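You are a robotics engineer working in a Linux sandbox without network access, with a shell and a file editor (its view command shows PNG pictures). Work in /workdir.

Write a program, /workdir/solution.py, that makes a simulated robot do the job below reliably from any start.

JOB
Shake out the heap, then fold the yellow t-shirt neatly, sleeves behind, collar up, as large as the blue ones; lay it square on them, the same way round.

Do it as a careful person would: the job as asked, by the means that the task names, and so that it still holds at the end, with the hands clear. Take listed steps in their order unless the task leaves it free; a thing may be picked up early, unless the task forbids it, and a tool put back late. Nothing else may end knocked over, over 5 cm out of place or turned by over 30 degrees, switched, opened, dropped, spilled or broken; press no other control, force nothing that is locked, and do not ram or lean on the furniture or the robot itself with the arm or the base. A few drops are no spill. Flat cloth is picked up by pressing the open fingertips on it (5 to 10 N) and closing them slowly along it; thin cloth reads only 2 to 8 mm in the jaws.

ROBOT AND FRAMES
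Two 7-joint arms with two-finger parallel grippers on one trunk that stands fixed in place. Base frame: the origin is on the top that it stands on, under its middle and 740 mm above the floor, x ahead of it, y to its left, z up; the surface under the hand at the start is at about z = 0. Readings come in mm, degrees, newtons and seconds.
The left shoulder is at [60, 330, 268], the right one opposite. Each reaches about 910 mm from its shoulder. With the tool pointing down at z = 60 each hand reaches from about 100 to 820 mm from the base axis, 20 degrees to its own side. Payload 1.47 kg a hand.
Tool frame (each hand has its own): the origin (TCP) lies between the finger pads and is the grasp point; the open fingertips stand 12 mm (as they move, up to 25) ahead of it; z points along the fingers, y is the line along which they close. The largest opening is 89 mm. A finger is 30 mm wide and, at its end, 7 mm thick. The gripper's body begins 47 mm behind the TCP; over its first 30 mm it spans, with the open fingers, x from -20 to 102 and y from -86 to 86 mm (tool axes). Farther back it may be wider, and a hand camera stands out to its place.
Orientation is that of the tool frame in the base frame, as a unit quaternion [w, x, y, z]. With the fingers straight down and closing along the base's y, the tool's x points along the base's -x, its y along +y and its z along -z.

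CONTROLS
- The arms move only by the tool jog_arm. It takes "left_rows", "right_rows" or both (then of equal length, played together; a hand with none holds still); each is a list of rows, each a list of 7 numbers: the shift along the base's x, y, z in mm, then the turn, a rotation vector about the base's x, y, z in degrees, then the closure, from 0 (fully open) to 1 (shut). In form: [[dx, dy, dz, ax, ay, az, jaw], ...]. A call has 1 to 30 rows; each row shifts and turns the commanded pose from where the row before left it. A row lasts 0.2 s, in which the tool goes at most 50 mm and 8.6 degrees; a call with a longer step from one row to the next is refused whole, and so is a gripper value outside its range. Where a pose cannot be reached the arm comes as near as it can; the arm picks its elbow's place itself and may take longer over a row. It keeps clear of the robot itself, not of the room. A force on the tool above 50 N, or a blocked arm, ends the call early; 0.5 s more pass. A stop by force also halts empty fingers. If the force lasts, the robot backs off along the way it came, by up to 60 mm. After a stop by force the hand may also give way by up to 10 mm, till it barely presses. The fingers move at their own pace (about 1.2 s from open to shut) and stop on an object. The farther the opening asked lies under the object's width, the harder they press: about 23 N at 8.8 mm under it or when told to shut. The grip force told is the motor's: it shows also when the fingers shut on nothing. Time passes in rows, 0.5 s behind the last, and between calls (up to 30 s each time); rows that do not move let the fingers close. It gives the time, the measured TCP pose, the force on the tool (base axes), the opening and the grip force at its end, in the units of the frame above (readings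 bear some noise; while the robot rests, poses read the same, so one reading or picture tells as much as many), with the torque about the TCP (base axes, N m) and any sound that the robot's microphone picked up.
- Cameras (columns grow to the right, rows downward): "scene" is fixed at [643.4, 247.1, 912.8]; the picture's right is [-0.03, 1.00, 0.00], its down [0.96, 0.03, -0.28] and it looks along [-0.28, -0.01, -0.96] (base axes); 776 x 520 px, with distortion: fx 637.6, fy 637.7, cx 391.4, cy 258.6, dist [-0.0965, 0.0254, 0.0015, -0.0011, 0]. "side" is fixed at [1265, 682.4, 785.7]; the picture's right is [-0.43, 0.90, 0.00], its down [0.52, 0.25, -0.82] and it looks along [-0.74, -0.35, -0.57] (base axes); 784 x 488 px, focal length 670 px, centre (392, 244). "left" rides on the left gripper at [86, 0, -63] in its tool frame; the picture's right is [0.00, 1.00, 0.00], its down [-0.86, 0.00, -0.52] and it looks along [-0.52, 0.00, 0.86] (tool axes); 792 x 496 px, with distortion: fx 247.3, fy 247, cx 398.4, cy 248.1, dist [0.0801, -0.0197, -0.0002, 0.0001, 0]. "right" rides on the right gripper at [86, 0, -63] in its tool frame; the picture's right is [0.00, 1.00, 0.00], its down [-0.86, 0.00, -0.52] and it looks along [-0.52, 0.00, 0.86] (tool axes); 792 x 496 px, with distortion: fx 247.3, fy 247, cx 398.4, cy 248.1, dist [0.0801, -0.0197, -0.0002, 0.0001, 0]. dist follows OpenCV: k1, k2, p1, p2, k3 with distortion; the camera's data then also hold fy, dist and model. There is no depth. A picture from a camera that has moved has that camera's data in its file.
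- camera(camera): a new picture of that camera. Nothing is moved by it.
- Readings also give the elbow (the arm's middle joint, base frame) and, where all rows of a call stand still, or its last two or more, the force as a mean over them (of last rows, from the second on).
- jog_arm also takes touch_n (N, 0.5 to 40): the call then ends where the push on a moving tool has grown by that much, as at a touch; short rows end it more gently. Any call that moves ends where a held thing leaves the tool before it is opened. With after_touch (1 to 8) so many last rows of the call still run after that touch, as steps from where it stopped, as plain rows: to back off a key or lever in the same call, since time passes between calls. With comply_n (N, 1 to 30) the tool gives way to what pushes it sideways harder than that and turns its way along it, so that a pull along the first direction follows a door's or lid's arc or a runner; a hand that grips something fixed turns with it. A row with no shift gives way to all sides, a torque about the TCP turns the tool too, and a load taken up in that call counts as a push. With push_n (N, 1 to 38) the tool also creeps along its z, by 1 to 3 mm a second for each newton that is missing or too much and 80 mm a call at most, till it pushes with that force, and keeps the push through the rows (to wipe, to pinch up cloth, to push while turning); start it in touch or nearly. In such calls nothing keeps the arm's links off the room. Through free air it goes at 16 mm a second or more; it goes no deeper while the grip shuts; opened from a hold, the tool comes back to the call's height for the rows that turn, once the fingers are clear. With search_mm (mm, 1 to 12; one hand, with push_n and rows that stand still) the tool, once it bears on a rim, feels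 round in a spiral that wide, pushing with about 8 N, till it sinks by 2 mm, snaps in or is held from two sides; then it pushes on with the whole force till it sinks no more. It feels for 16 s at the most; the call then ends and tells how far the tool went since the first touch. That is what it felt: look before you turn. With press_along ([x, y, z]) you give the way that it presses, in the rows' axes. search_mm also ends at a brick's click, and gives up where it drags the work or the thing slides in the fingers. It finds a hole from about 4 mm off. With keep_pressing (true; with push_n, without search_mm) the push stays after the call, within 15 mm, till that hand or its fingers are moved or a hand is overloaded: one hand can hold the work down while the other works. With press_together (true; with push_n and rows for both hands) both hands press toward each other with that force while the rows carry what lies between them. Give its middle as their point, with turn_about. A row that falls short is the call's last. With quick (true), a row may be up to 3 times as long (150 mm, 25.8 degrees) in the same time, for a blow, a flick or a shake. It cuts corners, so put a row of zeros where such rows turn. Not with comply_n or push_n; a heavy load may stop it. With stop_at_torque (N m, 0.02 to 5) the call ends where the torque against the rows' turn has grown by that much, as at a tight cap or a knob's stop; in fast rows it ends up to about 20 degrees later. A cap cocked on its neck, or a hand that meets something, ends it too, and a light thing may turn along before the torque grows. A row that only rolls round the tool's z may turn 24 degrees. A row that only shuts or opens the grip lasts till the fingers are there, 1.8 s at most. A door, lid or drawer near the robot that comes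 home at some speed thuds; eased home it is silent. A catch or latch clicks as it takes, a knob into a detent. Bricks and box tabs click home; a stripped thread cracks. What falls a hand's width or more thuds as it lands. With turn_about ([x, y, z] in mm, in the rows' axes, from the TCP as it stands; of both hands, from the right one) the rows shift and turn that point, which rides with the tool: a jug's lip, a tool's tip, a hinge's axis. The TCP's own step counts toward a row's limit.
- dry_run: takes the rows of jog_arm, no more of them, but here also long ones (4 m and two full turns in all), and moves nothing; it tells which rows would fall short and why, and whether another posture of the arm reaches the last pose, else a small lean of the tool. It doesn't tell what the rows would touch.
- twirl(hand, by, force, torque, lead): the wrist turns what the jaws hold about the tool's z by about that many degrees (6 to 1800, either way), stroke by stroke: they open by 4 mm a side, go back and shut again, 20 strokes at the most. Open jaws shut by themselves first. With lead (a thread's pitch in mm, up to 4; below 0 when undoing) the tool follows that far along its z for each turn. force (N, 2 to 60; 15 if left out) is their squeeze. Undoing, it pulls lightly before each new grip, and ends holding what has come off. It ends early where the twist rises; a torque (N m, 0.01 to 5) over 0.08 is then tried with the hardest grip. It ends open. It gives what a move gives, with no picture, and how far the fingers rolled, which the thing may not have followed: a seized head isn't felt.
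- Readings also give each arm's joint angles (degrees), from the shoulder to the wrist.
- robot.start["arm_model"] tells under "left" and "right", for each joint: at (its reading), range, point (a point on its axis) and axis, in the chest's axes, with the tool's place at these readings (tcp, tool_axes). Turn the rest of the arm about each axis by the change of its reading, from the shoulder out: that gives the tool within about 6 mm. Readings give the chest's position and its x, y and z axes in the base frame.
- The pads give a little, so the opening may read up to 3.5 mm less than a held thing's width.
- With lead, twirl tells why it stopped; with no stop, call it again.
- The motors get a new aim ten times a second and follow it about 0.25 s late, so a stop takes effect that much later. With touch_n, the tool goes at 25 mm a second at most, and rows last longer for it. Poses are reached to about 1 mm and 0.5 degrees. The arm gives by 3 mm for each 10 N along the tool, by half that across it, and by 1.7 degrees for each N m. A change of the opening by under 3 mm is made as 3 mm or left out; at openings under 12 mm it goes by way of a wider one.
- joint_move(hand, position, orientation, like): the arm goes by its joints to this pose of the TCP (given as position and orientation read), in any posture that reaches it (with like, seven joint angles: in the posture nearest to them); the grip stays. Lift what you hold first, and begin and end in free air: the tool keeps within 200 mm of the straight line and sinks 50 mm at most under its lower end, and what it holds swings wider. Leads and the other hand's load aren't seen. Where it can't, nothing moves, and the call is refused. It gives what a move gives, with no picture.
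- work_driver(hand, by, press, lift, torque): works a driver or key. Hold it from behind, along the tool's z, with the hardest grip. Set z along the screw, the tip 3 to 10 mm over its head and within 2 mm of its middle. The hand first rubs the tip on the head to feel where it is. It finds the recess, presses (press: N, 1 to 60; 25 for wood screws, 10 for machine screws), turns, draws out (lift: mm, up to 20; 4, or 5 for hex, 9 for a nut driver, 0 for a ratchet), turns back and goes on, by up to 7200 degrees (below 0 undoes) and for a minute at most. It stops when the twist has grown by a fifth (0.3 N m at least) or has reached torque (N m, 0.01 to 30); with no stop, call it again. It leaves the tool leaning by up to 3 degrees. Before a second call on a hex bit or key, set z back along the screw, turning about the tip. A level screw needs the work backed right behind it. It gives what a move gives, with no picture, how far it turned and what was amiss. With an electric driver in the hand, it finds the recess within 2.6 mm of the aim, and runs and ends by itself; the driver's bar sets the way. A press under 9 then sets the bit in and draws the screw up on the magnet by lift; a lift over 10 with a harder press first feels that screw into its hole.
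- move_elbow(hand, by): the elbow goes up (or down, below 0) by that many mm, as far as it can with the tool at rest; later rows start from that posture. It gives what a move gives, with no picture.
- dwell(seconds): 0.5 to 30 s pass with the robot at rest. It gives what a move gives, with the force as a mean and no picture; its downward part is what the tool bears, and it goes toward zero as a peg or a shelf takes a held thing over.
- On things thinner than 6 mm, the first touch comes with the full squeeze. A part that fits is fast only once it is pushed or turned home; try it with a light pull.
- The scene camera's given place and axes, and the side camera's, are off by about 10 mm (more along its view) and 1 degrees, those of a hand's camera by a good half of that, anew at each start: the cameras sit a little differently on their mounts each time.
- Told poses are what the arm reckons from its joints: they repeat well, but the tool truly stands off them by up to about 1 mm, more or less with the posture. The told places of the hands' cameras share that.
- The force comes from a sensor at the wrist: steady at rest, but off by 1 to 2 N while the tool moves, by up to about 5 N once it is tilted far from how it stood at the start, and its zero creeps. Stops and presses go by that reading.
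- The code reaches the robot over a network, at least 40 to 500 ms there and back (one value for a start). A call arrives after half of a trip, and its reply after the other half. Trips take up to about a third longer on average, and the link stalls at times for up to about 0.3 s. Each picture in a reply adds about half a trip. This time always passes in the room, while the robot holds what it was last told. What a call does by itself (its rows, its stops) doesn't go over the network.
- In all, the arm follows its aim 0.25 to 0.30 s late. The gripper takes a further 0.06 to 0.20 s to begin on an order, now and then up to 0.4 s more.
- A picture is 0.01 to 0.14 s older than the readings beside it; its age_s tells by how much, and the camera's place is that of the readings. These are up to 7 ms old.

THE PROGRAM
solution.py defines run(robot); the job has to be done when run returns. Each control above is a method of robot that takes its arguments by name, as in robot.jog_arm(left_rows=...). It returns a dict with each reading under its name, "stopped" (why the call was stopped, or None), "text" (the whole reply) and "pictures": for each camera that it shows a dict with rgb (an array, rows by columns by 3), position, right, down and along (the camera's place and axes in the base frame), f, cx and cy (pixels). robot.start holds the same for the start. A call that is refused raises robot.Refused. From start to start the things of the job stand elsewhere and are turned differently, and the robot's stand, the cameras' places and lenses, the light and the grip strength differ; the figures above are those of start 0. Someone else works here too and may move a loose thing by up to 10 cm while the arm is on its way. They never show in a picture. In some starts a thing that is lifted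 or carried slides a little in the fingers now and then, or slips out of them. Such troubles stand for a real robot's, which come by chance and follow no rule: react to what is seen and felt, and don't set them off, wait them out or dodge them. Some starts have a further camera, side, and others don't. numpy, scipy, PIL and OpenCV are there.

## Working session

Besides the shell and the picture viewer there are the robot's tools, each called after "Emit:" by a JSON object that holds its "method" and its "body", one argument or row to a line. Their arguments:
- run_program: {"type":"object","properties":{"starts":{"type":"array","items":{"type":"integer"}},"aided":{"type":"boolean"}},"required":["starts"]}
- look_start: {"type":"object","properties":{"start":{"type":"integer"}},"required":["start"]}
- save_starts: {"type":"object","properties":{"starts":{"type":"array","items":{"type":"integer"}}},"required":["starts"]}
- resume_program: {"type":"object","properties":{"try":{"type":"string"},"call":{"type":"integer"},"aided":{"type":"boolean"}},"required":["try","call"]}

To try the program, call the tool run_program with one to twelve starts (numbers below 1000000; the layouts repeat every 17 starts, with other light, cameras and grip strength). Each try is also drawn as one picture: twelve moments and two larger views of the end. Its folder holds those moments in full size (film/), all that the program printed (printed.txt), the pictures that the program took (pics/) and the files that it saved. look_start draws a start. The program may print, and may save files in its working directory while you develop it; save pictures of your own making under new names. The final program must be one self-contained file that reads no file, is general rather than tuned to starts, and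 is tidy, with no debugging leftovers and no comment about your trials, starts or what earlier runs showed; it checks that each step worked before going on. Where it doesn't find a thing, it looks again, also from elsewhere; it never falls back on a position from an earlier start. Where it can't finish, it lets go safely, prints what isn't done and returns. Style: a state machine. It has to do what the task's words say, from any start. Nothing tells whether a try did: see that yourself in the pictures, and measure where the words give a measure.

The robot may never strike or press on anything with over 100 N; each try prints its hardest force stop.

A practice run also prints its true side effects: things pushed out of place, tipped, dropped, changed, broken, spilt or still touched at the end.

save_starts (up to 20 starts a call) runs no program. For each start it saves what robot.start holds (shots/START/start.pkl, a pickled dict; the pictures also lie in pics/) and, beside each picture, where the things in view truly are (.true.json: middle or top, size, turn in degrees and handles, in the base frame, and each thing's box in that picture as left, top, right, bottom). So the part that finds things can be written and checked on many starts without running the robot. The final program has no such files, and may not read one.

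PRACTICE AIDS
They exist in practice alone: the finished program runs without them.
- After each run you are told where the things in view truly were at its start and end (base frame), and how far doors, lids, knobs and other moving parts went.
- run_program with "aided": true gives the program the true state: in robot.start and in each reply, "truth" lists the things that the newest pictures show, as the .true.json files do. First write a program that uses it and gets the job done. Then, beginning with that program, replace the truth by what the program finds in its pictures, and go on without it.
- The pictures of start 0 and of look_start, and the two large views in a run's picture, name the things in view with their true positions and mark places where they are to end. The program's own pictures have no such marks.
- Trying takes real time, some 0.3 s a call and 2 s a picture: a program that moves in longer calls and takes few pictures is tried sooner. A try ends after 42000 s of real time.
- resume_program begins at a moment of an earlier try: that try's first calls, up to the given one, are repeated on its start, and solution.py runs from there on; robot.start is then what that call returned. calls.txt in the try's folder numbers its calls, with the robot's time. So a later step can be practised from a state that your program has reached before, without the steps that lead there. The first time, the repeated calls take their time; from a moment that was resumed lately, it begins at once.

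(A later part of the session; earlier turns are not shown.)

View /tmp/m.jpg

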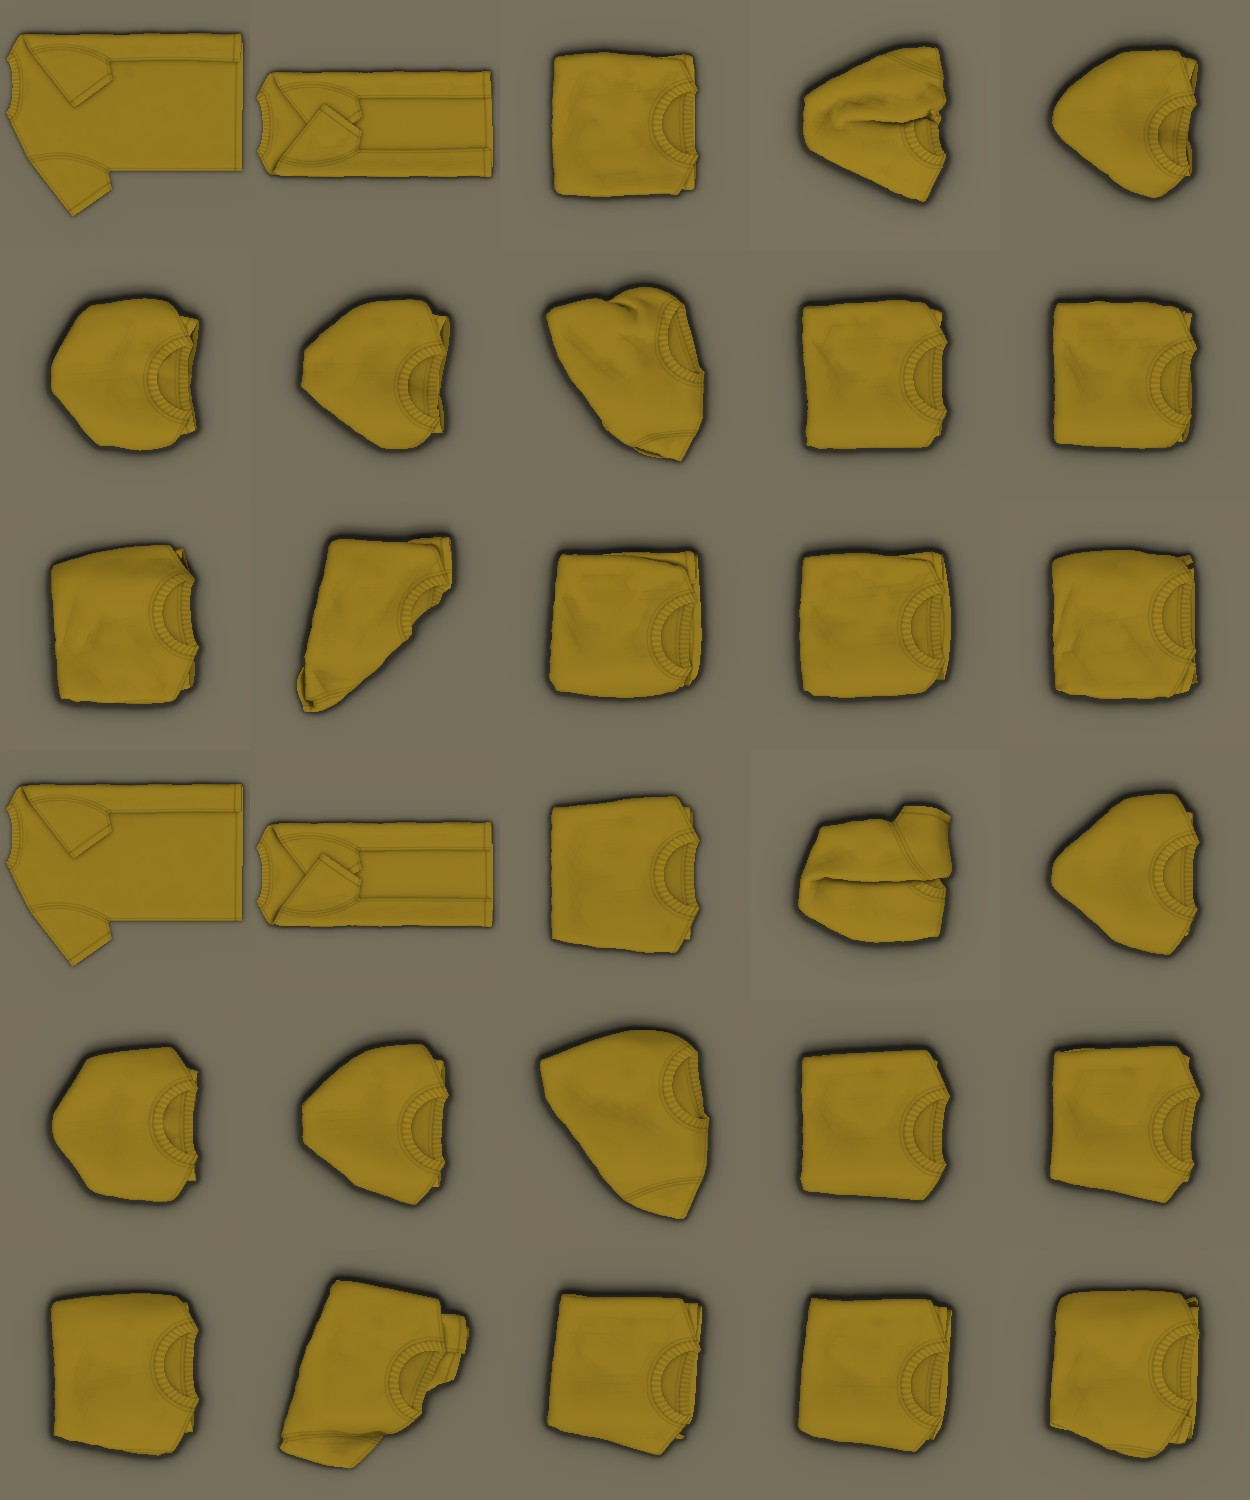

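```bash
cd /workdir; cp solution.py dev/exp005.py; cat > solution.py <<'E'
import sys; sys.path.insert(0,'/workdir/dev')
from aid import *
import traceback
def layout(robot):
    return min(range(34),key=lambda i:np.abs(np.array(start(i)['left_position'])-robot.start['left_position']).max())
def go(robot,i):
    body=Body(robot); room=Room(*ROOMS[i%17]); room.pile=true_pile(robot.start['truth'])
    if i==15: room.pile=Pile([-250,-420,0],heading(45),(330,330),41)
    h=Handler(body,room); truth=[]
    for k,size in enumerate((260,170,170)):
        pts=room.pile.centre+heading(np.arange(0,360,15.))*size+UP*40; ones=np.ones(len(pts))
        found={a:h.lookout(a,pts,ones,body.spheres(other(a))) for a in HANDS}; a=min(HANDS,key=lambda a:found[a][0])
        print({a:round(f[0],1) for a,f in found.items()})
        try: h.travel({other(a):body.posture(other(a)),a:found[a][1]})
        except Trouble as e: print('TROUBLE',e); continue
        r=robot.camera(camera=a); blue=[t for t in r['truth'] if 'blue' in t['name']]; print(blue)
        if blue: room.pile=true_pile(blue); print('PILE',i,room.pile.centre,bearing(room.pile.up),room.pile.size)
    if i in(0,14):
        P=room.pile; g=Grip(P.centre-P.up*80+P.side*70,bearing(P.up),25,height=46.)
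        for a in HANDS:
            yaw=bearing(g.point-body.arms[a].base); c=h.plan({a:g.keys(yaw+wrap(2*(g.closing+90-yaw))/2)})
            if c: break
        h.travel({other(a):c[a].idle,a:c[a].postures[0]})
        Rows(body,c).to({a:(c[a].pose(1)[0]+10*UP,c[a].pose(1)[1])},150,42.,4).play()
        Rows(body,c).by(-45*UP,25).play(touch_n=2); print(body.now['text']); 
        Rows(body,c).by(-20*UP,15).play(touch_n=4); print(body.now['text']); body.look(a)
        Rows(body,c).rest(1).by(0*UP,opening=0.,least=1).play(push_n=7,press_along=[0,0,-1]); print(body.now['text'])
        Rows(body,c).by(35*UP,100).play(); body.look(a); body.look(other(a)); body.look('scene'); print(body.now['text'])
        Rows(body,c).by(-28*UP,100).by(0*UP,opening=50.).by(80*UP).play(); body.look(a); print(robot.dwell(seconds=1)['truth'])
def run(robot):
    i=layout(robot); print('start',i); robot=Logged(robot)
    try: go(robot,i)
    except Exception: traceback.print_exc(file=sys.stdout)
E
```

```text
(no output)
```

Emit:
{"method": "run_program", "body": {
  "starts": [0,2,3,4,5,6,7,9,10,12,13,16],
  "aided": true
}}

```text
start 0: the program ran to its end; ended at 29 s after 15 calls; force stops 0; side effects: none; picture: runs/006_start0/film.png
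truly, at the start (base frame, mm): yellow t-shirt middle [609.0, 422.0, 35.0], its own corners (two of the hem, then the upper outer ends) [[633.0, 345.0, 2.0], [585.0, 412.0, 1.0], [694.0, 474.0, 1.0], [562.0, 339.0, 3.0]], the middle of its top edge [623.0, 527.0, 2.0], 18% lying open; folded blue t-shirt middle [308.0, 45.0, 31.0], turned 34.0 degrees; folded blue t-shirt middle [311.0, 45.0, 10.0], turned 32.0 degrees
truly, at the end (base frame, mm): yellow t-shirt middle [609.0, 422.0, 35.0], its own corners (two of the hem, then the upper outer ends) [[633.0, 345.0, 2.0], [585.0, 412.0, 1.0], [694.0, 474.0, 1.0], [562.0, 339.0, 3.0]], the middle of its top edge [623.0, 527.0, 2.0], 18% lying open; folded blue t-shirt middle [309.0, 44.0, 31.0], turned 34.0 degrees; folded blue t-shirt middle [312.0, 44.0, 10.0], turned 32.0 degrees
ft_width: 41.9
left_gripper_force: 0.1
left_joint angles: [43.2, 14.6, -1.3, 128.5, -0.6, 36.4, 75.4]
left_elbow: [152.1, 246.1, 538.0]
right_position: [499.1, -191.7, 233.3]
right_orientation: [0.0, 0.985, 0.174, 0.0]
right_force: [-0.1, 0.1, 0.2]
right_ft_torque: [-0.03, 0.0, 0.0]
right_width: 88.8
right_gripper_force: 0.1
right_joint angles: [22.6, -1.9, -5.1, 118.2, -0.2, 63.6, -2.4]
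right_elbow: [101.0, -318.0, 563.2]
left joints allow a turn about the tool's z of: [290.0, -140.0]
chest position: [0.1, 0.0, 268.0]
chest axes: [[1.0, 0.0, 0.0], [0.0, 1.0, 0.0], [0.0, 0.0, 1.0]]
stopped in row 3 (left hand): the force on the tool changed by as much as was asked; the commanded pose now lies on the row's line, as far along as the tool got
13 camera left  | think 0.0 real 5/112 t 24.5(+0.0) 
14 jog_arm 2 push | think 0.0 real 24/136 t 27.8(+3.3)  l[412, 18, 61] w0.0 f6 r[499, -192, 233] w88.8 f0
time: 27.8
left_position: [411.5, 18.1, 61.4]
left_orientation: [-0.003, 0.959, 0.284, 0.007]
left_force: [-1.3, 1.4, 5.7]
left_mean force: [-0.76, 0.82, 4.32]
left_ft_torque: [0.04, 0.11, -0.02]
left_width: 0.0
left_gripper_force: 16.8
left_joint angles: [43.2, 15.1, -1.4, 128.4, -0.9, 36.3, 75.6]
left_elbow: [153.9, 244.1, 536.9]
right_position: [499.1, -191.7, 233.3]
right_orientation: [0.0, 0.985, 0.174, 0.0]
right_force: [-0.2, 0.0, 0.2]
right_mean force: [-0.15, 0.05, 0.24]
right_ft_torque: [-0.02, -0.02, 0.0]
right_width: 88.8
right_gripper_force: 0.0
right_joint angles: [22.6, -1.9, -5.1, 118.3, -0.2, 63.6, -2.4]
right_elbow: [101.0, -318.0, 563.2]
left joints allow a turn about the tool's z of: [290.0, -140.0]
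chest position: [0.1, 0.0, 268.0]
chest axes: [[1.0, 0.0, 0.0001], [0.0, 1.0, 0.0], [-0.0001, 0.0, 1.0]]
15 jog_arm 2  | think 0.0 real 11/147 t 29.2(+1.4) stopped in row 2 (left hand): the held thing left the tool; the commanded pose is now the measured one l[411, 18, 92] w0.0 f0 r[499, -192, 233] w88.8 f0
Traceback (most recent call last):
  File "solution.py", line 32, in run
    try: go(robot,i)
         ~~^^^^^^^^^
  File "solution.py", line 28, in go
    Rows(body,c).by(35*UP,100).play(); body.look(a); body.look(other(a)); body.look('scene'); print(body.now['text'])
    ~~~~~~~~~~~~~~~~~~~~~~~~~~~~~~~^^
  File "/tmp/all_src.py", line 521, in play
    raise Trouble(f"the move was stopped: {reply['stopped']}")
lib.Trouble: the move was stopped: stopped in row 2 (left hand): the held thing left the tool; the commanded pose is now the measured one

start 2: the program ran to its end; ended at 14 s after 8 calls; force stops 0; side effects: none; picture: runs/006_start2/film.png
truly, at the start (base frame, mm): yellow t-shirt middle [259.0, -173.0, 35.0], its own corners (two of the hem, then the upper outer ends) [[189.0, -212.0, 2.0], [245.0, -152.0, 1.0], [328.0, -246.0, 1.0], [169.0, -144.0, 3.0]], the middle of its top edge [365.0, -165.0, 2.0], 18% lying open; comb set box middle [428.0, 11.0, 713.0], turned -45.0 degrees
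truly, at the end (base frame, mm): yellow t-shirt middle [259.0, -173.0, 35.0], its own corners (two of the hem, then the upper outer ends) [[189.0, -212.0, 2.0], [245.0, -152.0, 1.0], [328.0, -246.0, 1.0], [169.0, -144.0, 3.0]], the middle of its top edge [365.0, -165.0, 2.0], 18% lying open; folded blue t-shirt middle [-211.0, 99.0, 31.0], turned -40.0 degrees; folded blue t-shirt middle [-215.0, 104.0, 10.0], turned -43.0 degrees
start 2
clock 22:38:11
{'left': np.float64(4.9), 'right': np.float64(7.7)}
1 joint_move left  | think 4.7 real 16/20 t 5.4(+5.4)  l[76, 81, 241] w88.8 f0 r[373, -400, 354] w88.8 f0 dq 0
2 joint_move left  | think 0.0 real 6/27 t 7.2(+1.8)  l[-66, 175, 346] w88.8 f0 r[373, -400, 354] w88.8 f0 dq 0
3 camera left  | think 0.0 real 2/28 t 7.2(+0.0) 
[{'name': 'folded blue t-shirt', 'centre': [-211.0, 99.0, 31.0], 'size': [215.0, 244.0, 21.0], 'yaw': -40.0, 'tilt': 0, 'foot_top_z': [21.0, 41.0]}, {'name': 'folded blue t-shirt', 'centre': [-215.0, 104.0, 10.0], 'size': [215.0, 244.0, 21.0], 'yaw': -43.0, 'tilt': 0, 'foot_top_z': [-2.0, 22.0]}]
PILE 2 [-211.   99.    0.] 50.0 [215. 244.]
{'left': np.float64(7.0), 'right': np.float64(10.9)}
4 joint_move left  | think 0.1 real 8/37 t 9.7(+2.5)  l[-236, 405, 313] w88.8 f1 r[373, -400, 354] w88.8 f0 dq 2
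5 joint_move left  | think 0.0 real 7/43 t 11.6(+1.9)  l[-282, 73, 248] w88.8 f0 r[373, -400, 354] w88.8 f0 dq 1
6 camera left  | think 0.0 real 3/46 t 11.6(+0.0) 
[{'name': 'folded blue t-shirt', 'centre': [-211.0, 99.0, 31.0], 'size': [215.0, 244.0, 21.0], 'yaw': -40.0, 'tilt': 0, 'foot_top_z': [21.0, 41.0]}, {'name': 'folded blue t-shirt', 'centre': [-215.0, 104.0, 10.0], 'size': [215.0, 244.0, 21.0], 'yaw': -43.0, 'tilt': 0, 'foot_top_z': [-2.0, 22.0]}]
PILE 2 [-211.   99.    0.] 50.0 [215. 244.]
{'left': np.float64(4.1), 'right': np.float64(7.7)}
7 joint_move left  | think 0.1 real 6/52 t 13.5(+1.9)  l[-187, 115, 214] w88.8 f0 r[373, -400, 354] w88.8 f0 dq 2
8 camera left  | think 0.0 real 2/54 t 13.5(+0.0) 
[{'name': 'folded blue t-shirt', 'centre': [-211.0, 99.0, 31.0], 'size': [215.0, 244.0, 21.0], 'yaw': -40.0, 'tilt': 0, 'foot_top_z': [21.0, 41.0]}, {'name': 'folded blue t-shirt', 'centre': [-215.0, 104.0, 10.0], 'size': [215.0, 244.0, 21.0], 'yaw': -43.0, 'tilt': 0, 'foot_top_z': [-2.0, 22.0]}]
PILE 2 [-211.   99.    0.] 50.0 [215. 244.]

start 3: the program ran to its end; ended at 12 s after 7 calls; force stops 0; side effects: none; picture: runs/006_start3/film.png
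truly, at the start (base frame, mm): yellow t-shirt middle [177.0, -116.0, 35.0], its own corners (two of the hem, then the upper outer ends) [[100.0, -139.0, 2.0], [167.0, -93.0, 1.0], [227.0, -203.0, 1.0], [95.0, -68.0, 3.0]], the middle of its top edge [282.0, -132.0, 2.0], 18% lying open
truly, at the end (base frame, mm): yellow t-shirt middle [177.0, -116.0, 35.0], its own corners (two of the hem, then the upper outer ends) [[100.0, -139.0, 2.0], [167.0, -93.0, 1.0], [227.0, -203.0, 1.0], [95.0, -68.0, 3.0]], the middle of its top edge [282.0, -132.0, 2.0], 18% lying open; folded blue t-shirt middle [-262.0, 231.0, 31.0], turned -46.0 degrees
start 3
clock 22:37:38
{'left': np.float64(6.1), 'right': np.float64(8.5)}
1 joint_move left  | think 11.7 real 14/25 t 5.3(+5.3)  l[246, 121, 221] w88.7 f1 r[357, -494, 376] w88.7 f0 dq 0
2 joint_move left  | think 0.0 real 8/34 t 7.2(+1.9)  l[-18, 232, 383] w88.7 f1 r[357, -494, 376] w88.7 f0 dq 2
3 camera left  | think 0.0 real 2/36 t 7.2(+0.0) 
[{'name': 'folded blue t-shirt', 'centre': [-262.0, 231.0, 31.0], 'size': [215.0, 244.0, 21.0], 'yaw': -46.0, 'tilt': 0, 'foot_top_z': [21.0, 41.0]}, {'name': 'folded blue t-shirt', 'centre': [-265.0, 231.0, 10.0], 'size': [215.0, 244.0, 21.0], 'yaw': -48.0, 'tilt': 0, 'foot_top_z': [-2.0, 22.0]}]
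PILE 3 [-262.  231.    0.] 44.0 [215. 244.]
{'left': np.float64(7.2), 'right': np.float64(8.7)}
4 joint_move left  | think 0.2 real 5/42 t 9.0(+1.8)  l[59, 147, 256] w88.7 f0 r[356, -495, 376] w88.7 f0 dq 0
5 camera left  | think 0.0 real 2/43 t 9.0(+0.0) 
[{'name': 'folded blue t-shirt', 'centre': [-262.0, 231.0, 31.0], 'size': [215.0, 244.0, 21.0], 'yaw': -46.0, 'tilt': 0, 'foot_top_z': [21.0, 41.0]}, {'name': 'folded blue t-shirt', 'centre': [-265.0, 231.0, 10.0], 'size': [215.0, 244.0, 21.0], 'yaw': -48.0, 'tilt': 0, 'foot_top_z': [-2.0, 22.0]}]
PILE 3 [-262.  231.    0.] 44.0 [215. 244.]
{'left': np.float64(7.1), 'right': np.float64(12.2)}
6 joint_move left  | think 0.3 real 10/53 t 12.0(+3.0)  l[-170, 195, 240] w88.7 f0 r[357, -495, 376] w88.7 f0 dq 1
7 camera left  | think 0.0 real 3/56 t 12.0(+0.0) 
[{'name': 'folded blue t-shirt', 'centre': [-262.0, 231.0, 31.0], 'size': [215.0, 244.0, 21.0], 'yaw': -46.0, 'tilt': 0, 'foot_top_z': [21.0, 41.0]}]
PILE 3 [-262.  231.    0.] 44.0 [215. 244.]

start 4: the program ran to its end; ended at 13 s after 8 calls; force stops 0; side effects: none; picture: runs/006_start4/film.png
truly, at the start (base frame, mm): yellow t-shirt middle [175.0, -155.0, 35.0], its own corners (two of the hem, then the upper outer ends) [[103.0, -189.0, 2.0], [160.0, -134.0, 1.0], [239.0, -232.0, 1.0], [87.0, -120.0, 3.0]], the middle of its top edge [282.0, -154.0, 2.0], 18% lying open; floor fan vanes middle [780.0, -616.0, 250.0], turned to 0.0 degrees (shut 0.0, open 180.0)
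truly, at the end (base frame, mm): yellow t-shirt middle [175.0, -155.0, 35.0], its own corners (two of the hem, then the upper outer ends) [[103.0, -189.0, 2.0], [160.0, -134.0, 1.0], [239.0, -232.0, 1.0], [87.0, -120.0, 3.0]], the middle of its top edge [282.0, -154.0, 2.0], 18% lying open; folded blue t-shirt middle [-268.0, 172.0, 31.0], turned -52.0 degrees; folded blue t-shirt middle [-268.0, 169.0, 10.0], turned -55.0 degrees; floor fan vanes middle [780.0, -616.0, 250.0], turned to 0.0 degrees (shut 0.0, open 180.0)
truly, parts that move: floor fan vanes turns from 0 (shut) to 180 (open) degrees: 0 at the start, 0 to 0 on the way, 0 at the end
start 4
clock 22:37:39
{'left': np.float64(6.2), 'right': np.float64(7.0)}
1 joint_move left  | think 10.9 real 14/25 t 5.3(+5.3)  l[164, 114, 254] w88.9 f0 r[369, -524, 346] w88.9 f0 dq 2
2 joint_move left  | think 0.0 real 9/34 t 7.3(+2.0)  l[-18, 232, 383] w88.9 f0 r[369, -524, 346] w88.9 f0 dq 2
3 camera left  | think 0.0 real 2/36 t 7.3(+0.0) 
[{'name': 'folded blue t-shirt', 'centre': [-268.0, 172.0, 31.0], 'size': [215.0, 244.0, 21.0], 'yaw': -52.0, 'tilt': 0, 'foot_top_z': [21.0, 41.0]}]
PILE 4 [-268.  172.    0.] 38.0 [215. 244.]
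{'left': np.float64(7.5), 'right': np.float64(9.9)}
4 joint_move left  | think 0.3 real 7/44 t 9.7(+2.4)  l[-160, 255, 214] w88.9 f0 r[369, -524, 346] w88.9 f0 dq 0
5 joint_move left  | think 0.0 real 4/48 t 11.0(+1.3)  l[-291, 159, 220] w88.9 f0 r[369, -524, 346] w88.9 f0 dq 2
6 camera left  | think 0.0 real 3/51 t 11.0(+0.0) 
[{'name': 'folded blue t-shirt', 'centre': [-268.0, 172.0, 31.0], 'size': [215.0, 244.0, 21.0], 'yaw': -52.0, 'tilt': 0, 'foot_top_z': [21.0, 41.0]}, {'name': 'folded blue t-shirt', 'centre': [-268.0, 169.0, 10.0], 'size': [215.0, 244.0, 21.0], 'yaw': -55.0, 'tilt': 0, 'foot_top_z': [-2.0, 22.0]}]
PILE 4 [-268.  172.    0.] 38.0 [215. 244.]
{'left': np.float64(3.1), 'right': np.float64(8.9)}
7 joint_move left  | think 0.1 real 5/56 t 12.5(+1.5)  l[-263, 194, 249] w88.9 f0 r[369, -524, 346] w88.9 f0 dq 3
8 camera left  | think 0.0 real 2/57 t 12.5(+0.0) 
[{'name': 'folded blue t-shirt', 'centre': [-268.0, 172.0, 31.0], 'size': [215.0, 244.0, 21.0], 'yaw': -52.0, 'tilt': 0, 'foot_top_z': [21.0, 41.0]}, {'name': 'folded blue t-shirt', 'centre': [-268.0, 169.0, 10.0], 'size': [215.0, 244.0, 21.0], 'yaw': -55.0, 'tilt': 0, 'foot_top_z': [-2.0, 22.0]}]
PILE 4 [-268.  172.    0.] 38.0 [215. 244.]

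start 5: the program ran to its end; ended at 12 s after 8 calls; force stops 0; side effects: none; picture: runs/006_start5/film.png
truly, at the start (base frame, mm): yellow t-shirt middle [188.0, -155.0, 35.0], its own corners (two of the hem, then the upper outer ends) [[129.0, -209.0, 2.0], [170.0, -138.0, 1.0], [272.0, -210.0, 1.0], [94.0, -148.0, 3.0]], the middle of its top edge [290.0, -123.0, 2.0], 18% lying open; floor fan vanes middle [780.0, -616.0, 250.0], turned to 0.0 degrees (shut 0.0, open 180.0)
truly, at the end (base frame, mm): yellow t-shirt middle [188.0, -155.0, 35.0], its own corners (two of the hem, then the upper outer ends) [[129.0, -209.0, 2.0], [170.0, -138.0, 1.0], [272.0, -210.0, 1.0], [94.0, -148.0, 3.0]], the middle of its top edge [290.0, -123.0, 2.0], 18% lying open; folded blue t-shirt middle [-237.0, 176.0, 31.0], turned -70.0 degrees; folded blue t-shirt middle [-244.0, 182.0, 10.0], turned -72.0 degrees; floor fan vanes middle [780.0, -616.0, 250.0], turned to 0.0 degrees (shut 0.0, open 180.0)
truly, parts that move: floor fan vanes turns from 0 (shut) to 180 (open) degrees: 0 at the start, 0 to 0 on the way, 0 at the end
start 5
clock 22:37:40
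{'left': np.float64(6.2), 'right': np.float64(6.5)}
1 joint_move left  | think 10.7 real 17/28 t 5.5(+5.5)  l[153, 125, 219] w88.7 f0 r[379, -494, 300] w88.7 f0 dq 0
2 joint_move left  | think 0.0 real 7/36 t 7.1(+1.6)  l[-18, 232, 383] w88.7 f0 r[379, -493, 300] w88.7 f0 dq 2
3 camera left  | think 0.0 real 2/37 t 7.1(+0.0) 
[{'name': 'folded blue t-shirt', 'centre': [-237.0, 176.0, 31.0], 'size': [215.0, 244.0, 21.0], 'yaw': -70.0, 'tilt': 0, 'foot_top_z': [21.0, 41.0]}, {'name': 'folded blue t-shirt', 'centre': [-244.0, 182.0, 10.0], 'size': [215.0, 244.0, 21.0], 'yaw': -72.0, 'tilt': 0, 'foot_top_z': [-2.0, 22.0]}]
PILE 5 [-237.  176.    0.] 20.0 [215. 244.]
{'left': np.float64(7.5), 'right': np.float64(9.5)}
4 joint_move left  | think 0.4 real 7/45 t 9.4(+2.3)  l[-154, 259, 215] w88.7 f1 r[379, -494, 300] w88.7 f0 dq 0
5 joint_move left  | think 0.0 real 4/50 t 10.7(+1.3)  l[-263, 162, 220] w88.7 f0 r[379, -494, 300] w88.7 f0 dq 2
6 camera left  | think 0.0 real 2/52 t 10.7(+0.0) 
[{'name': 'folded blue t-shirt', 'centre': [-237.0, 176.0, 31.0], 'size': [215.0, 244.0, 21.0], 'yaw': -70.0, 'tilt': 0, 'foot_top_z': [21.0, 41.0]}, {'name': 'folded blue t-shirt', 'centre': [-244.0, 182.0, 10.0], 'size': [215.0, 244.0, 21.0], 'yaw': -72.0, 'tilt': 0, 'foot_top_z': [-2.0, 22.0]}]
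PILE 5 [-237.  176.    0.] 20.0 [215. 244.]
{'left': np.float64(3.1), 'right': np.float64(8.6)}
7 joint_move left  | think 0.1 real 5/57 t 12.1(+1.4)  l[-242, 197, 248] w88.7 f0 r[379, -494, 300] w88.7 f0 dq 3
8 camera left  | think 0.0 real 2/58 t 12.1(+0.0) 
[{'name': 'folded blue t-shirt', 'centre': [-237.0, 176.0, 31.0], 'size': [215.0, 244.0, 21.0], 'yaw': -70.0, 'tilt': 0, 'foot_top_z': [21.0, 41.0]}, {'name': 'folded blue t-shirt', 'centre': [-244.0, 182.0, 10.0], 'size': [215.0, 244.0, 21.0], 'yaw': -72.0, 'tilt': 0, 'foot_top_z': [-2.0, 22.0]}]
PILE 5 [-237.  176.    0.] 20.0 [215. 244.]

start 6: the program ran to its end; ended at 15 s after 7 calls; force stops 0; side effects: none; picture: runs/006_start6/film.png
truly, at the start (base frame, mm): yellow t-shirt middle [257.0, -156.0, 35.0], its own corners (two of the hem, then the upper outer ends) [[185.0, -190.0, 2.0], [245.0, -134.0, 1.0], [320.0, -234.0, 1.0], [170.0, -120.0, 3.0]], the middle of its top edge [364.0, -157.0, 2.0], 18% lying open
truly, at the end (base frame, mm): yellow t-shirt middle [257.0, -156.0, 35.0], its own corners (two of the hem, then the upper outer ends) [[185.0, -190.0, 2.0], [245.0, -134.0, 1.0], [320.0, -234.0, 1.0], [170.0, -120.0, 3.0]], the middle of its top edge [364.0, -157.0, 2.0], 18% lying open; folded blue t-shirt middle [-201.0, 173.0, 31.0], turned -25.0 degrees; folded blue t-shirt middle [-207.0, 177.0, 10.0], turned -27.0 degrees
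start 6
clock 22:38:20
{'left': np.float64(4.9), 'right': np.float64(7.5)}
1 joint_move left  | think 7.7 real 17/25 t 5.4(+5.4) stopped (left hand): the arm was blocked; the commanded pose is now the measured one l[279, -63, 326] w88.8 f1 r[340, -412, 345] w88.8 f1 dq 51
TROUBLE the left arm was stopped: stopped (left hand): the arm was blocked; the commanded pose is now the measured one
{'left': np.float64(5.9), 'right': np.float64(12.1)}
2 joint_move left  | think 0.1 real 8/33 t 7.7(+2.3)  l[33, 141, 206] w88.8 f1 r[340, -412, 345] w88.8 f0 dq 1
3 joint_move left  | think 0.0 real 6/39 t 9.6(+1.9)  l[-124, 138, 231] w88.8 f1 r[340, -412, 345] w88.8 f1 dq 1
4 camera left  | think 0.0 real 2/42 t 9.6(+0.0) 
[{'name': 'folded blue t-shirt', 'centre': [-201.0, 173.0, 31.0], 'size': [215.0, 244.0, 21.0], 'yaw': -25.0, 'tilt': 0, 'foot_top_z': [21.0, 41.0]}, {'name': 'folded blue t-shirt', 'centre': [-207.0, 177.0, 10.0], 'size': [215.0, 244.0, 21.0], 'yaw': -27.0, 'tilt': 0, 'foot_top_z': [-2.0, 22.0]}]
PILE 6 [-201.  173.    0.] 65.0 [215. 244.]
{'left': np.float64(5.7), 'right': np.float64(10.6)}
5 joint_move left  | think 0.2 real 8/50 t 12.4(+2.8)  l[-153, 105, 316] w88.8 f0 r[340, -412, 345] w88.8 f1 dq 1
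6 joint_move left  | think 0.0 real 9/59 t 14.6(+2.2)  l[-218, 167, 241] w88.8 f1 r[340, -412, 345] w88.8 f1 dq 4
7 camera left  | think 0.0 real 3/61 t 14.6(+0.0) 
[{'name': 'folded blue t-shirt', 'centre': [-201.0, 173.0, 31.0], 'size': [215.0, 244.0, 21.0], 'yaw': -25.0, 'tilt': 0, 'foot_top_z': [21.0, 41.0]}, {'name': 'folded blue t-shirt', 'centre': [-207.0, 177.0, 10.0], 'size': [215.0, 244.0, 21.0], 'yaw': -27.0, 'tilt': 0, 'foot_top_z': [-2.0, 22.0]}]
PILE 6 [-201.  173.    0.] 65.0 [215. 244.]

start 7: the program ran to its end; ended at 15 s after 8 calls; force stops 0; side effects: none; picture: runs/006_start7/film.png
truly, at the start (base frame, mm): yellow t-shirt middle [210.0, -126.0, 34.0], its own corners (two of the hem, then the upper outer ends) [[135.0, -154.0, 2.0], [198.0, -103.0, 1.0], [266.0, -208.0, 1.0], [125.0, -84.0, 3.0]], the middle of its top edge [316.0, -135.0, 2.0], 18% lying open
truly, at the end (base frame, mm): yellow t-shirt middle [210.0, -126.0, 34.0], its own corners (two of the hem, then the upper outer ends) [[135.0, -154.0, 2.0], [198.0, -103.0, 1.0], [266.0, -208.0, 1.0], [125.0, -84.0, 3.0]], the middle of its top edge [316.0, -135.0, 2.0], 18% lying open; folded blue t-shirt middle [-189.0, 150.0, 31.0], turned -41.0 degrees; folded blue t-shirt middle [-193.0, 154.0, 10.0], turned -43.0 degrees
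start 7
clock 22:38:15
{'left': np.float64(5.0), 'right': np.float64(8.0)}
1 joint_move left  | think 8.6 real 19/27 t 6.1(+6.1)  l[6, 148, 233] w88.8 f2 r[396, -503, 304] w88.8 f0 dq 2
2 joint_move left  | think 0.0 real 6/34 t 7.8(+1.7)  l[-66, 174, 347] w88.8 f3 r[397, -503, 304] w88.8 f0 dq 0
3 camera left  | think 0.0 real 2/36 t 7.8(+0.0) 
[{'name': 'folded blue t-shirt', 'centre': [-189.0, 150.0, 31.0], 'size': [215.0, 244.0, 21.0], 'yaw': -41.0, 'tilt': 0, 'foot_top_z': [21.0, 41.0]}, {'name': 'folded blue t-shirt', 'centre': [-193.0, 154.0, 10.0], 'size': [215.0, 244.0, 21.0], 'yaw': -43.0, 'tilt': 0, 'foot_top_z': [-2.0, 22.0]}]
PILE 7 [-189.  150.    0.] 49.00000000000001 [215. 244.]
{'left': np.float64(7.1), 'right': np.float64(9.1)}
4 joint_move left  | think 0.1 real 8/43 t 10.2(+2.4)  l[-48, 193, 304] w88.8 f1 r[396, -503, 304] w88.8 f0 dq 0
5 joint_move left  | think 0.0 real 8/51 t 12.2(+2.0)  l[-262, 120, 248] w88.8 f0 r[396, -503, 304] w88.8 f0 dq 1
6 camera left  | think 0.0 real 2/53 t 12.2(+0.0) 
[{'name': 'folded blue t-shirt', 'centre': [-189.0, 150.0, 31.0], 'size': [215.0, 244.0, 21.0], 'yaw': -41.0, 'tilt': 0, 'foot_top_z': [21.0, 41.0]}, {'name': 'folded blue t-shirt', 'centre': [-193.0, 154.0, 10.0], 'size': [215.0, 244.0, 21.0], 'yaw': -43.0, 'tilt': 0, 'foot_top_z': [-2.0, 22.0]}]
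PILE 7 [-189.  150.    0.] 49.00000000000001 [215. 244.]
{'left': np.float64(4.2), 'right': np.float64(7.7)}
7 joint_move left  | think 0.1 real 11/64 t 15.3(+3.1)  l[-210, 146, 240] w88.8 f0 r[397, -503, 304] w88.8 f0 dq 4
8 camera left  | think 0.0 real 2/66 t 15.3(+0.0) 
[{'name': 'folded blue t-shirt', 'centre': [-189.0, 150.0, 31.0], 'size': [215.0, 244.0, 21.0], 'yaw': -41.0, 'tilt': 0, 'foot_top_z': [21.0, 41.0]}, {'name': 'folded blue t-shirt', 'centre': [-193.0, 154.0, 10.0], 'size': [215.0, 244.0, 21.0], 'yaw': -43.0, 'tilt': 0, 'foot_top_z': [-2.0, 22.0]}]
PILE 7 [-189.  150.    0.] 49.00000000000001 [215. 244.]

start 9: the program ran to its end; ended at 21 s after 9 calls; force stops 0; side effects: none; picture: runs/006_start9/film.png
truly, at the start (base frame, mm): yellow t-shirt middle [276.0, -337.0, 35.0], its own corners (two of the hem, then the upper outer ends) [[203.0, -369.0, 2.0], [264.0, -315.0, 1.0], [337.0, -417.0, 1.0], [189.0, -300.0, 3.0]], the middle of its top edge [383.0, -340.0, 2.0], 17% lying open
truly, at the end (base frame, mm): yellow t-shirt middle [276.0, -337.0, 35.0], its own corners (two of the hem, then the upper outer ends) [[203.0, -369.0, 2.0], [264.0, -315.0, 1.0], [337.0, -417.0, 1.0], [189.0, -300.0, 3.0]], the middle of its top edge [383.0, -340.0, 2.0], 17% lying open; folded blue t-shirt middle [-164.0, 121.0, 31.0], turned -29.0 degrees; folded blue t-shirt middle [-171.0, 127.0, 10.0], turned -31.0 degrees
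start 9
clock 22:38:14
{'left': np.float64(6.5), 'right': np.float64(8.0)}
1 joint_move left  | think 9.3 real 20/29 t 6.3(+6.3)  l[63, 136, 134] w88.9 f0 r[390, -533, 308] w88.9 f0 dq 0
2 joint_move left  | think 0.0 real 6/35 t 7.9(+1.6)  l[37, 129, 162] w88.9 f0 r[390, -533, 308] w88.9 f0 dq 1
3 joint_move left  | think 0.0 real 5/40 t 9.4(+1.5)  l[-123, 164, 134] w88.9 f1 r[390, -533, 308] w88.9 f0 dq 1
4 joint_move left  | think 0.0 real 9/48 t 12.2(+2.8)  l[-366, 200, 399] w88.9 f1 r[390, -533, 308] w88.9 f0 dq 6
5 camera left  | think 0.0 real 3/51 t 12.2(+0.0) 
[{'name': 'folded blue t-shirt', 'centre': [-164.0, 121.0, 31.0], 'size': [215.0, 244.0, 21.0], 'yaw': -29.0, 'tilt': 0, 'foot_top_z': [21.0, 41.0]}, {'name': 'folded blue t-shirt', 'centre': [-171.0, 127.0, 10.0], 'size': [215.0, 244.0, 21.0], 'yaw': -31.0, 'tilt': 0, 'foot_top_z': [-2.0, 22.0]}]
PILE 9 [-164.  121.    0.] 61.0 [215. 244.]
{'left': np.float64(5.3), 'right': np.float64(8.8)}
6 joint_move left  | think 0.1 real 8/59 t 15.1(+2.9)  l[-158, 140, 224] w88.9 f0 r[390, -533, 308] w88.9 f0 dq 3
7 camera left  | think 0.0 real 3/62 t 15.1(+0.0) 
[{'name': 'folded blue t-shirt', 'centre': [-164.0, 121.0, 31.0], 'size': [215.0, 244.0, 21.0], 'yaw': -29.0, 'tilt': 0, 'foot_top_z': [21.0, 41.0]}, {'name': 'folded blue t-shirt', 'centre': [-171.0, 127.0, 10.0], 'size': [215.0, 244.0, 21.0], 'yaw': -31.0, 'tilt': 0, 'foot_top_z': [-2.0, 22.0]}]
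PILE 9 [-164.  121.    0.] 61.0 [215. 244.]
{'left': np.float64(5.7), 'right': np.float64(9.8)}
8 joint_move left  | think 0.1 real 20/82 t 20.8(+5.7)  l[-269, 182, 213] w88.9 f1 r[390, -533, 308] w88.9 f0 dq 8
9 camera left  | think 0.0 real 3/85 t 20.8(+0.0) 
[{'name': 'folded blue t-shirt', 'centre': [-164.0, 121.0, 31.0], 'size': [215.0, 244.0, 21.0], 'yaw': -29.0, 'tilt': 0, 'foot_top_z': [21.0, 41.0]}, {'name': 'folded blue t-shirt', 'centre': [-171.0, 127.0, 10.0], 'size': [215.0, 244.0, 21.0], 'yaw': -31.0, 'tilt': 0, 'foot_top_z': [-2.0, 22.0]}]
PILE 9 [-164.  121.    0.] 61.0 [215. 244.]

start 10: the program ran to its end; ended at 16 s after 9 calls; force stops 0; side effects: none; picture: runs/006_start10/film.png
truly, at the start (base frame, mm): yellow t-shirt middle [275.0, -181.0, 35.0], its own corners (two of the hem, then the upper outer ends) [[198.0, -204.0, 2.0], [265.0, -157.0, 1.0], [326.0, -266.0, 1.0], [192.0, -134.0, 3.0]], the middle of its top edge [380.0, -195.0, 2.0], 18% lying open; comb set box middle [428.0, 11.0, 713.0], turned -45.0 degrees
truly, at the end (base frame, mm): yellow t-shirt middle [275.0, -181.0, 35.0], its own corners (two of the hem, then the upper outer ends) [[198.0, -204.0, 2.0], [265.0, -157.0, 1.0], [326.0, -266.0, 1.0], [192.0, -134.0, 3.0]], the middle of its top edge [380.0, -195.0, 2.0], 18% lying open; folded blue t-shirt middle [-172.0, 147.0, 31.0], turned -55.0 degrees; folded blue t-shirt middle [-172.0, 143.0, 10.0], turned -57.0 degrees
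start 10
clock 22:38:20
{'left': np.float64(4.9), 'right': np.float64(8.2)}
1 joint_move left  | think 7.4 real 16/24 t 5.2(+5.2)  l[79, 83, 241] w88.8 f0 r[411, -492, 332] w88.8 f0 dq 1
2 joint_move left  | think 0.0 real 7/30 t 7.0(+1.8)  l[-66, 175, 347] w88.8 f0 r[411, -492, 332] w88.8 f0 dq 0
3 camera left  | think 0.0 real 2/33 t 7.0(+0.0) 
[{'name': 'folded blue t-shirt', 'centre': [-172.0, 147.0, 31.0], 'size': [215.0, 244.0, 21.0], 'yaw': -55.0, 'tilt': 0, 'foot_top_z': [21.0, 41.0]}, {'name': 'folded blue t-shirt', 'centre': [-172.0, 143.0, 10.0], 'size': [215.0, 244.0, 21.0], 'yaw': -57.0, 'tilt': 0, 'foot_top_z': [-2.0, 22.0]}]
PILE 10 [-172.  147.    0.] 35.0 [215. 244.]
{'left': np.float64(7.1), 'right': np.float64(9.6)}
4 joint_move left  | think 0.1 real 6/38 t 9.0(+2.0)  l[-172, 286, 304] w88.8 f0 r[411, -492, 332] w88.8 f0 dq 1
5 joint_move left  | think 0.0 real 6/44 t 10.6(+1.6)  l[-122, 257, 185] w88.8 f0 r[411, -492, 332] w88.8 f0 dq 2
6 joint_move left  | think 0.0 real 6/50 t 12.3(+1.7)  l[-201, 162, 238] w88.8 f1 r[411, -492, 332] w88.8 f0 dq 2
7 camera left  | think 0.0 real 2/52 t 12.3(+0.0) 
[{'name': 'folded blue t-shirt', 'centre': [-172.0, 147.0, 31.0], 'size': [215.0, 244.0, 21.0], 'yaw': -55.0, 'tilt': 0, 'foot_top_z': [21.0, 41.0]}, {'name': 'folded blue t-shirt', 'centre': [-172.0, 143.0, 10.0], 'size': [215.0, 244.0, 21.0], 'yaw': -57.0, 'tilt': 0, 'foot_top_z': [-2.0, 22.0]}]
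PILE 10 [-172.  147.    0.] 35.0 [215. 244.]
{'left': np.float64(4.1), 'right': np.float64(10.1)}
8 joint_move left  | think 0.1 real 10/62 t 15.1(+2.8)  l[-196, 145, 240] w88.8 f0 r[411, -492, 332] w88.8 f0 dq 4
9 camera left  | think 0.0 real 3/65 t 15.1(+0.0) 
[{'name': 'folded blue t-shirt', 'centre': [-172.0, 147.0, 31.0], 'size': [215.0, 244.0, 21.0], 'yaw': -55.0, 'tilt': 0, 'foot_top_z': [21.0, 41.0]}, {'name': 'folded blue t-shirt', 'centre': [-172.0, 143.0, 10.0], 'size': [215.0, 244.0, 21.0], 'yaw': -57.0, 'tilt': 0, 'foot_top_z': [-2.0, 22.0]}]
PILE 10 [-172.  147.    0.] 35.0 [215. 244.]

start 12: the program ran to its end; ended at 17 s after 8 calls; force stops 0; side effects: none; picture: runs/006_start12/film.png
truly, at the start (base frame, mm): yellow t-shirt middle [196.0, -155.0, 35.0], its own corners (two of the hem, then the upper outer ends) [[157.0, -225.0, 2.0], [173.0, -145.0, 1.0], [293.0, -182.0, 1.0], [104.0, -178.0, 3.0]], the middle of its top edge [283.0, -93.0, 2.0], 18% lying open; floor fan vanes middle [780.0, -617.0, 250.0], turned to 0.0 degrees (shut 0.0, open 180.0); comb set box middle [357.0, 81.0, 713.0], turned -45.0 degrees
truly, at the end (base frame, mm): yellow t-shirt middle [196.0, -155.0, 35.0], its own corners (two of the hem, then the upper outer ends) [[157.0, -225.0, 2.0], [173.0, -145.0, 1.0], [293.0, -182.0, 1.0], [104.0, -178.0, 3.0]], the middle of its top edge [283.0, -93.0, 2.0], 18% lying open; folded blue t-shirt middle [-227.0, 122.0, 31.0], turned -40.0 degrees; folded blue t-shirt middle [-231.0, 127.0, 10.0], turned -43.0 degrees; floor fan vanes middle [780.0, -617.0, 250.0], turned to 0.0 degrees (shut 0.0, open 180.0)
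truly, parts that move: floor fan vanes turns from 0 (shut) to 180 (open) degrees: 0 at the start, 0 to 0 on the way, 0 at the end
start 12
clock 22:37:40
{'left': np.float64(6.1), 'right': np.float64(8.6)}
1 joint_move left  | think 10.5 real 16/26 t 5.6(+5.6)  l[109, 221, 211] w88.8 f0 r[349, -514, 307] w88.8 f0 dq 0
2 joint_move left  | think 0.0 real 9/35 t 7.5(+1.9)  l[-18, 233, 383] w88.8 f0 r[349, -514, 307] w88.8 f0 dq 2
3 camera left  | think 0.0 real 2/38 t 7.5(+0.0) 
[{'name': 'folded blue t-shirt', 'centre': [-227.0, 122.0, 31.0], 'size': [215.0, 244.0, 21.0], 'yaw': -40.0, 'tilt': 0, 'foot_top_z': [21.0, 41.0]}, {'name': 'folded blue t-shirt', 'centre': [-231.0, 127.0, 10.0], 'size': [215.0, 244.0, 21.0], 'yaw': -43.0, 'tilt': 0, 'foot_top_z': [-2.0, 22.0]}]
PILE 12 [-227.  122.    0.] 50.0 [215. 244.]
{'left': np.float64(7.6), 'right': np.float64(10.0)}
4 joint_move left  | think 0.4 real 9/47 t 10.5(+3.0)  l[-158, 149, 268] w88.8 f0 r[349, -514, 307] w88.8 f0 dq 1
5 joint_move left  | think 0.0 real 15/62 t 14.5(+4.0)  l[-308, 142, 224] w88.8 f0 r[349, -514, 307] w88.8 f0 dq 7
6 camera left  | think 0.0 real 3/65 t 14.5(+0.0) 
[{'name': 'folded blue t-shirt', 'centre': [-227.0, 122.0, 31.0], 'size': [215.0, 244.0, 21.0], 'yaw': -40.0, 'tilt': 0, 'foot_top_z': [21.0, 41.0]}, {'name': 'folded blue t-shirt', 'centre': [-231.0, 127.0, 10.0], 'size': [215.0, 244.0, 21.0], 'yaw': -43.0, 'tilt': 0, 'foot_top_z': [-2.0, 22.0]}]
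PILE 12 [-227.  122.    0.] 50.0 [215. 244.]
{'left': np.float64(3.7), 'right': np.float64(9.0)}
7 joint_move left  | think 0.1 real 7/72 t 16.8(+2.3)  l[-182, 130, 248] w88.8 f0 r[349, -514, 307] w88.8 f0 dq 5
8 camera left  | think 0.0 real 2/74 t 16.8(+0.0) 
[{'name': 'folded blue t-shirt', 'centre': [-227.0, 122.0, 31.0], 'size': [215.0, 244.0, 21.0], 'yaw': -40.0, 'tilt': 0, 'foot_top_z': [21.0, 41.0]}, {'name': 'folded blue t-shirt', 'centre': [-231.0, 127.0, 10.0], 'size': [215.0, 244.0, 21.0], 'yaw': -43.0, 'tilt': 0, 'foot_top_z': [-2.0, 22.0]}]
PILE 12 [-227.  122.    0.] 50.0 [215. 244.]

start 13: the program ran to its end; ended at 14 s after 8 calls; force stops 0; side effects: none; picture: runs/006_start13/film.png
truly, at the start (base frame, mm): yellow t-shirt middle [185.0, -138.0, 35.0], its own corners (two of the hem, then the upper outer ends) [[110.0, -166.0, 2.0], [174.0, -115.0, 1.0], [242.0, -220.0, 1.0], [100.0, -96.0, 3.0]], the middle of its top edge [291.0, -146.0, 2.0], 18% lying open
truly, at the end (base frame, mm): yellow t-shirt middle [185.0, -138.0, 35.0], its own corners (two of the hem, then the upper outer ends) [[110.0, -166.0, 2.0], [174.0, -115.0, 1.0], [242.0, -220.0, 1.0], [100.0, -96.0, 3.0]], the middle of its top edge [291.0, -146.0, 2.0], 18% lying open; folded blue t-shirt middle [-271.0, 166.0, 31.0], turned -63.0 degrees; folded blue t-shirt middle [-275.0, 168.0, 10.0], turned -66.0 degrees
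start 13
clock 22:37:34
{'left': np.float64(6.2), 'right': np.float64(6.5)}
1 joint_move left  | think 7.1 real 17/24 t 5.9(+5.9)  l[143, 135, 226] w88.9 f0 r[343, -475, 279] w88.9 f0 dq 0
2 joint_move left  | think 0.0 real 6/31 t 7.7(+1.8)  l[-18, 232, 383] w88.9 f0 r[343, -475, 279] w88.9 f0 dq 2
3 camera left  | think 0.0 real 2/32 t 7.7(+0.0) 
[{'name': 'folded blue t-shirt', 'centre': [-271.0, 166.0, 31.0], 'size': [215.0, 244.0, 21.0], 'yaw': -63.0, 'tilt': 0, 'foot_top_z': [21.0, 41.0]}]
PILE 13 [-271.  166.    0.] 26.999999999999996 [215. 244.]
{'left': np.float64(7.5), 'right': np.float64(9.9)}
4 joint_move left  | think 0.1 real 9/42 t 10.2(+2.5)  l[-160, 253, 213] w88.9 f0 r[343, -475, 279] w88.9 f0 dq 0
5 joint_move left  | think 0.0 real 5/47 t 11.7(+1.5)  l[-292, 154, 220] w88.9 f0 r[343, -475, 279] w88.9 f0 dq 3
6 camera left  | think 0.0 real 3/50 t 11.7(+0.0) 
[{'name': 'folded blue t-shirt', 'centre': [-271.0, 166.0, 31.0], 'size': [215.0, 244.0, 21.0], 'yaw': -63.0, 'tilt': 0, 'foot_top_z': [21.0, 41.0]}, {'name': 'folded blue t-shirt', 'centre': [-275.0, 168.0, 10.0], 'size': [215.0, 244.0, 21.0], 'yaw': -66.0, 'tilt': 0, 'foot_top_z': [-2.0, 22.0]}]
PILE 13 [-271.  166.    0.] 26.999999999999996 [215. 244.]
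{'left': np.float64(3.1), 'right': np.float64(6.9)}
7 joint_move left  | think 0.2 real 5/55 t 13.4(+1.7)  l[-265, 191, 249] w88.9 f0 r[343, -475, 279] w88.9 f0 dq 3
8 camera left  | think 0.0 real 2/57 t 13.4(+0.0) 
[{'name': 'folded blue t-shirt', 'centre': [-271.0, 166.0, 31.0], 'size': [215.0, 244.0, 21.0], 'yaw': -63.0, 'tilt': 0, 'foot_top_z': [21.0, 41.0]}, {'name': 'folded blue t-shirt', 'centre': [-275.0, 168.0, 10.0], 'size': [215.0, 244.0, 21.0], 'yaw': -66.0, 'tilt': 0, 'foot_top_z': [-2.0, 22.0]}]
PILE 13 [-271.  166.    0.] 26.999999999999996 [215. 244.]

start 16: the program ran to its end; ended at 14 s after 9 calls; force stops 0; side effects: none; picture: runs/006_start16/film.png
truly, at the start (base frame, mm): yellow t-shirt middle [178.0, -157.0, 35.0], its own corners (two of the hem, then the upper outer ends) [[129.0, -220.0, 2.0], [157.0, -144.0, 1.0], [270.0, -198.0, 1.0], [84.0, -166.0, 3.0]], the middle of its top edge [273.0, -109.0, 2.0], 18% lying open
truly, at the end (base frame, mm): yellow t-shirt middle [178.0, -157.0, 35.0], its own corners (two of the hem, then the upper outer ends) [[129.0, -220.0, 2.0], [157.0, -144.0, 1.0], [270.0, -198.0, 1.0], [84.0, -166.0, 3.0]], the middle of its top edge [273.0, -109.0, 2.0], 18% lying open; folded blue t-shirt middle [-295.0, 261.0, 31.0], turned -30.0 degrees; folded blue t-shirt middle [-302.0, 267.0, 10.0], turned -33.0 degrees
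start 16
clock 22:38:21
{'left': np.float64(6.2), 'right': np.float64(7.7)}
1 joint_move left  | think 6.7 real 15/22 t 4.8(+4.8)  l[234, 143, 244] w88.7 f0 r[281, -433, 300] w88.7 f0 dq 0
2 joint_move left  | think 0.0 real 6/28 t 6.5(+1.7)  l[-18, 233, 384] w88.7 f0 r[281, -433, 300] w88.7 f0 dq 2
3 camera left  | think 0.0 real 3/31 t 6.5(+0.0) 
[{'name': 'folded blue t-shirt', 'centre': [-295.0, 261.0, 31.0], 'size': [215.0, 244.0, 21.0], 'yaw': -30.0, 'tilt': 0, 'foot_top_z': [21.0, 41.0]}]
PILE 16 [-295.  261.    0.] 59.99999999999999 [215. 244.]
{'left': np.float64(7.5), 'right': np.float64(8.8)}
4 joint_move left  | think 0.2 real 9/40 t 9.3(+2.8)  l[-128, 372, 277] w88.7 f0 r[281, -434, 300] w88.7 f0 dq 3
5 joint_move left  | think 0.0 real 5/45 t 10.7(+1.4)  l[-165, 306, 190] w88.7 f0 r[281, -433, 300] w88.7 f0 dq 3
6 joint_move left  | think 0.0 real 5/50 t 12.1(+1.4)  l[-293, 233, 228] w88.7 f0 r[281, -433, 300] w88.7 f0 dq 3
7 camera left  | think 0.0 real 2/52 t 12.1(+0.0) 
[{'name': 'folded blue t-shirt', 'centre': [-295.0, 261.0, 31.0], 'size': [215.0, 244.0, 21.0], 'yaw': -30.0, 'tilt': 0, 'foot_top_z': [21.0, 41.0]}, {'name': 'folded blue t-shirt', 'centre': [-302.0, 267.0, 10.0], 'size': [215.0, 244.0, 21.0], 'yaw': -33.0, 'tilt': 0, 'foot_top_z': [-2.0, 22.0]}]
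PILE 16 [-295.  261.    0.] 59.99999999999999 [215. 244.]
{'left': np.float64(3.1), 'right': np.float64(9.4)}
8 joint_move left  | think 0.1 real 5/57 t 13.6(+1.5)  l[-290, 252, 237] w88.7 f0 r[281, -433, 300] w88.7 f0 dq 4
9 camera left  | think 0.0 real 2/59 t 13.6(+0.0) 
[{'name': 'folded blue t-shirt', 'centre': [-295.0, 261.0, 31.0], 'size': [215.0, 244.0, 21.0], 'yaw': -30.0, 'tilt': 0, 'foot_top_z': [21.0, 41.0]}, {'name': 'folded blue t-shirt', 'centre': [-302.0, 267.0, 10.0], 'size': [215.0, 244.0, 21.0], 'yaw': -33.0, 'tilt': 0, 'foot_top_z': [-2.0, 22.0]}]
PILE 16 [-295.  261.    0.] 59.99999999999999 [215. 244.]
```

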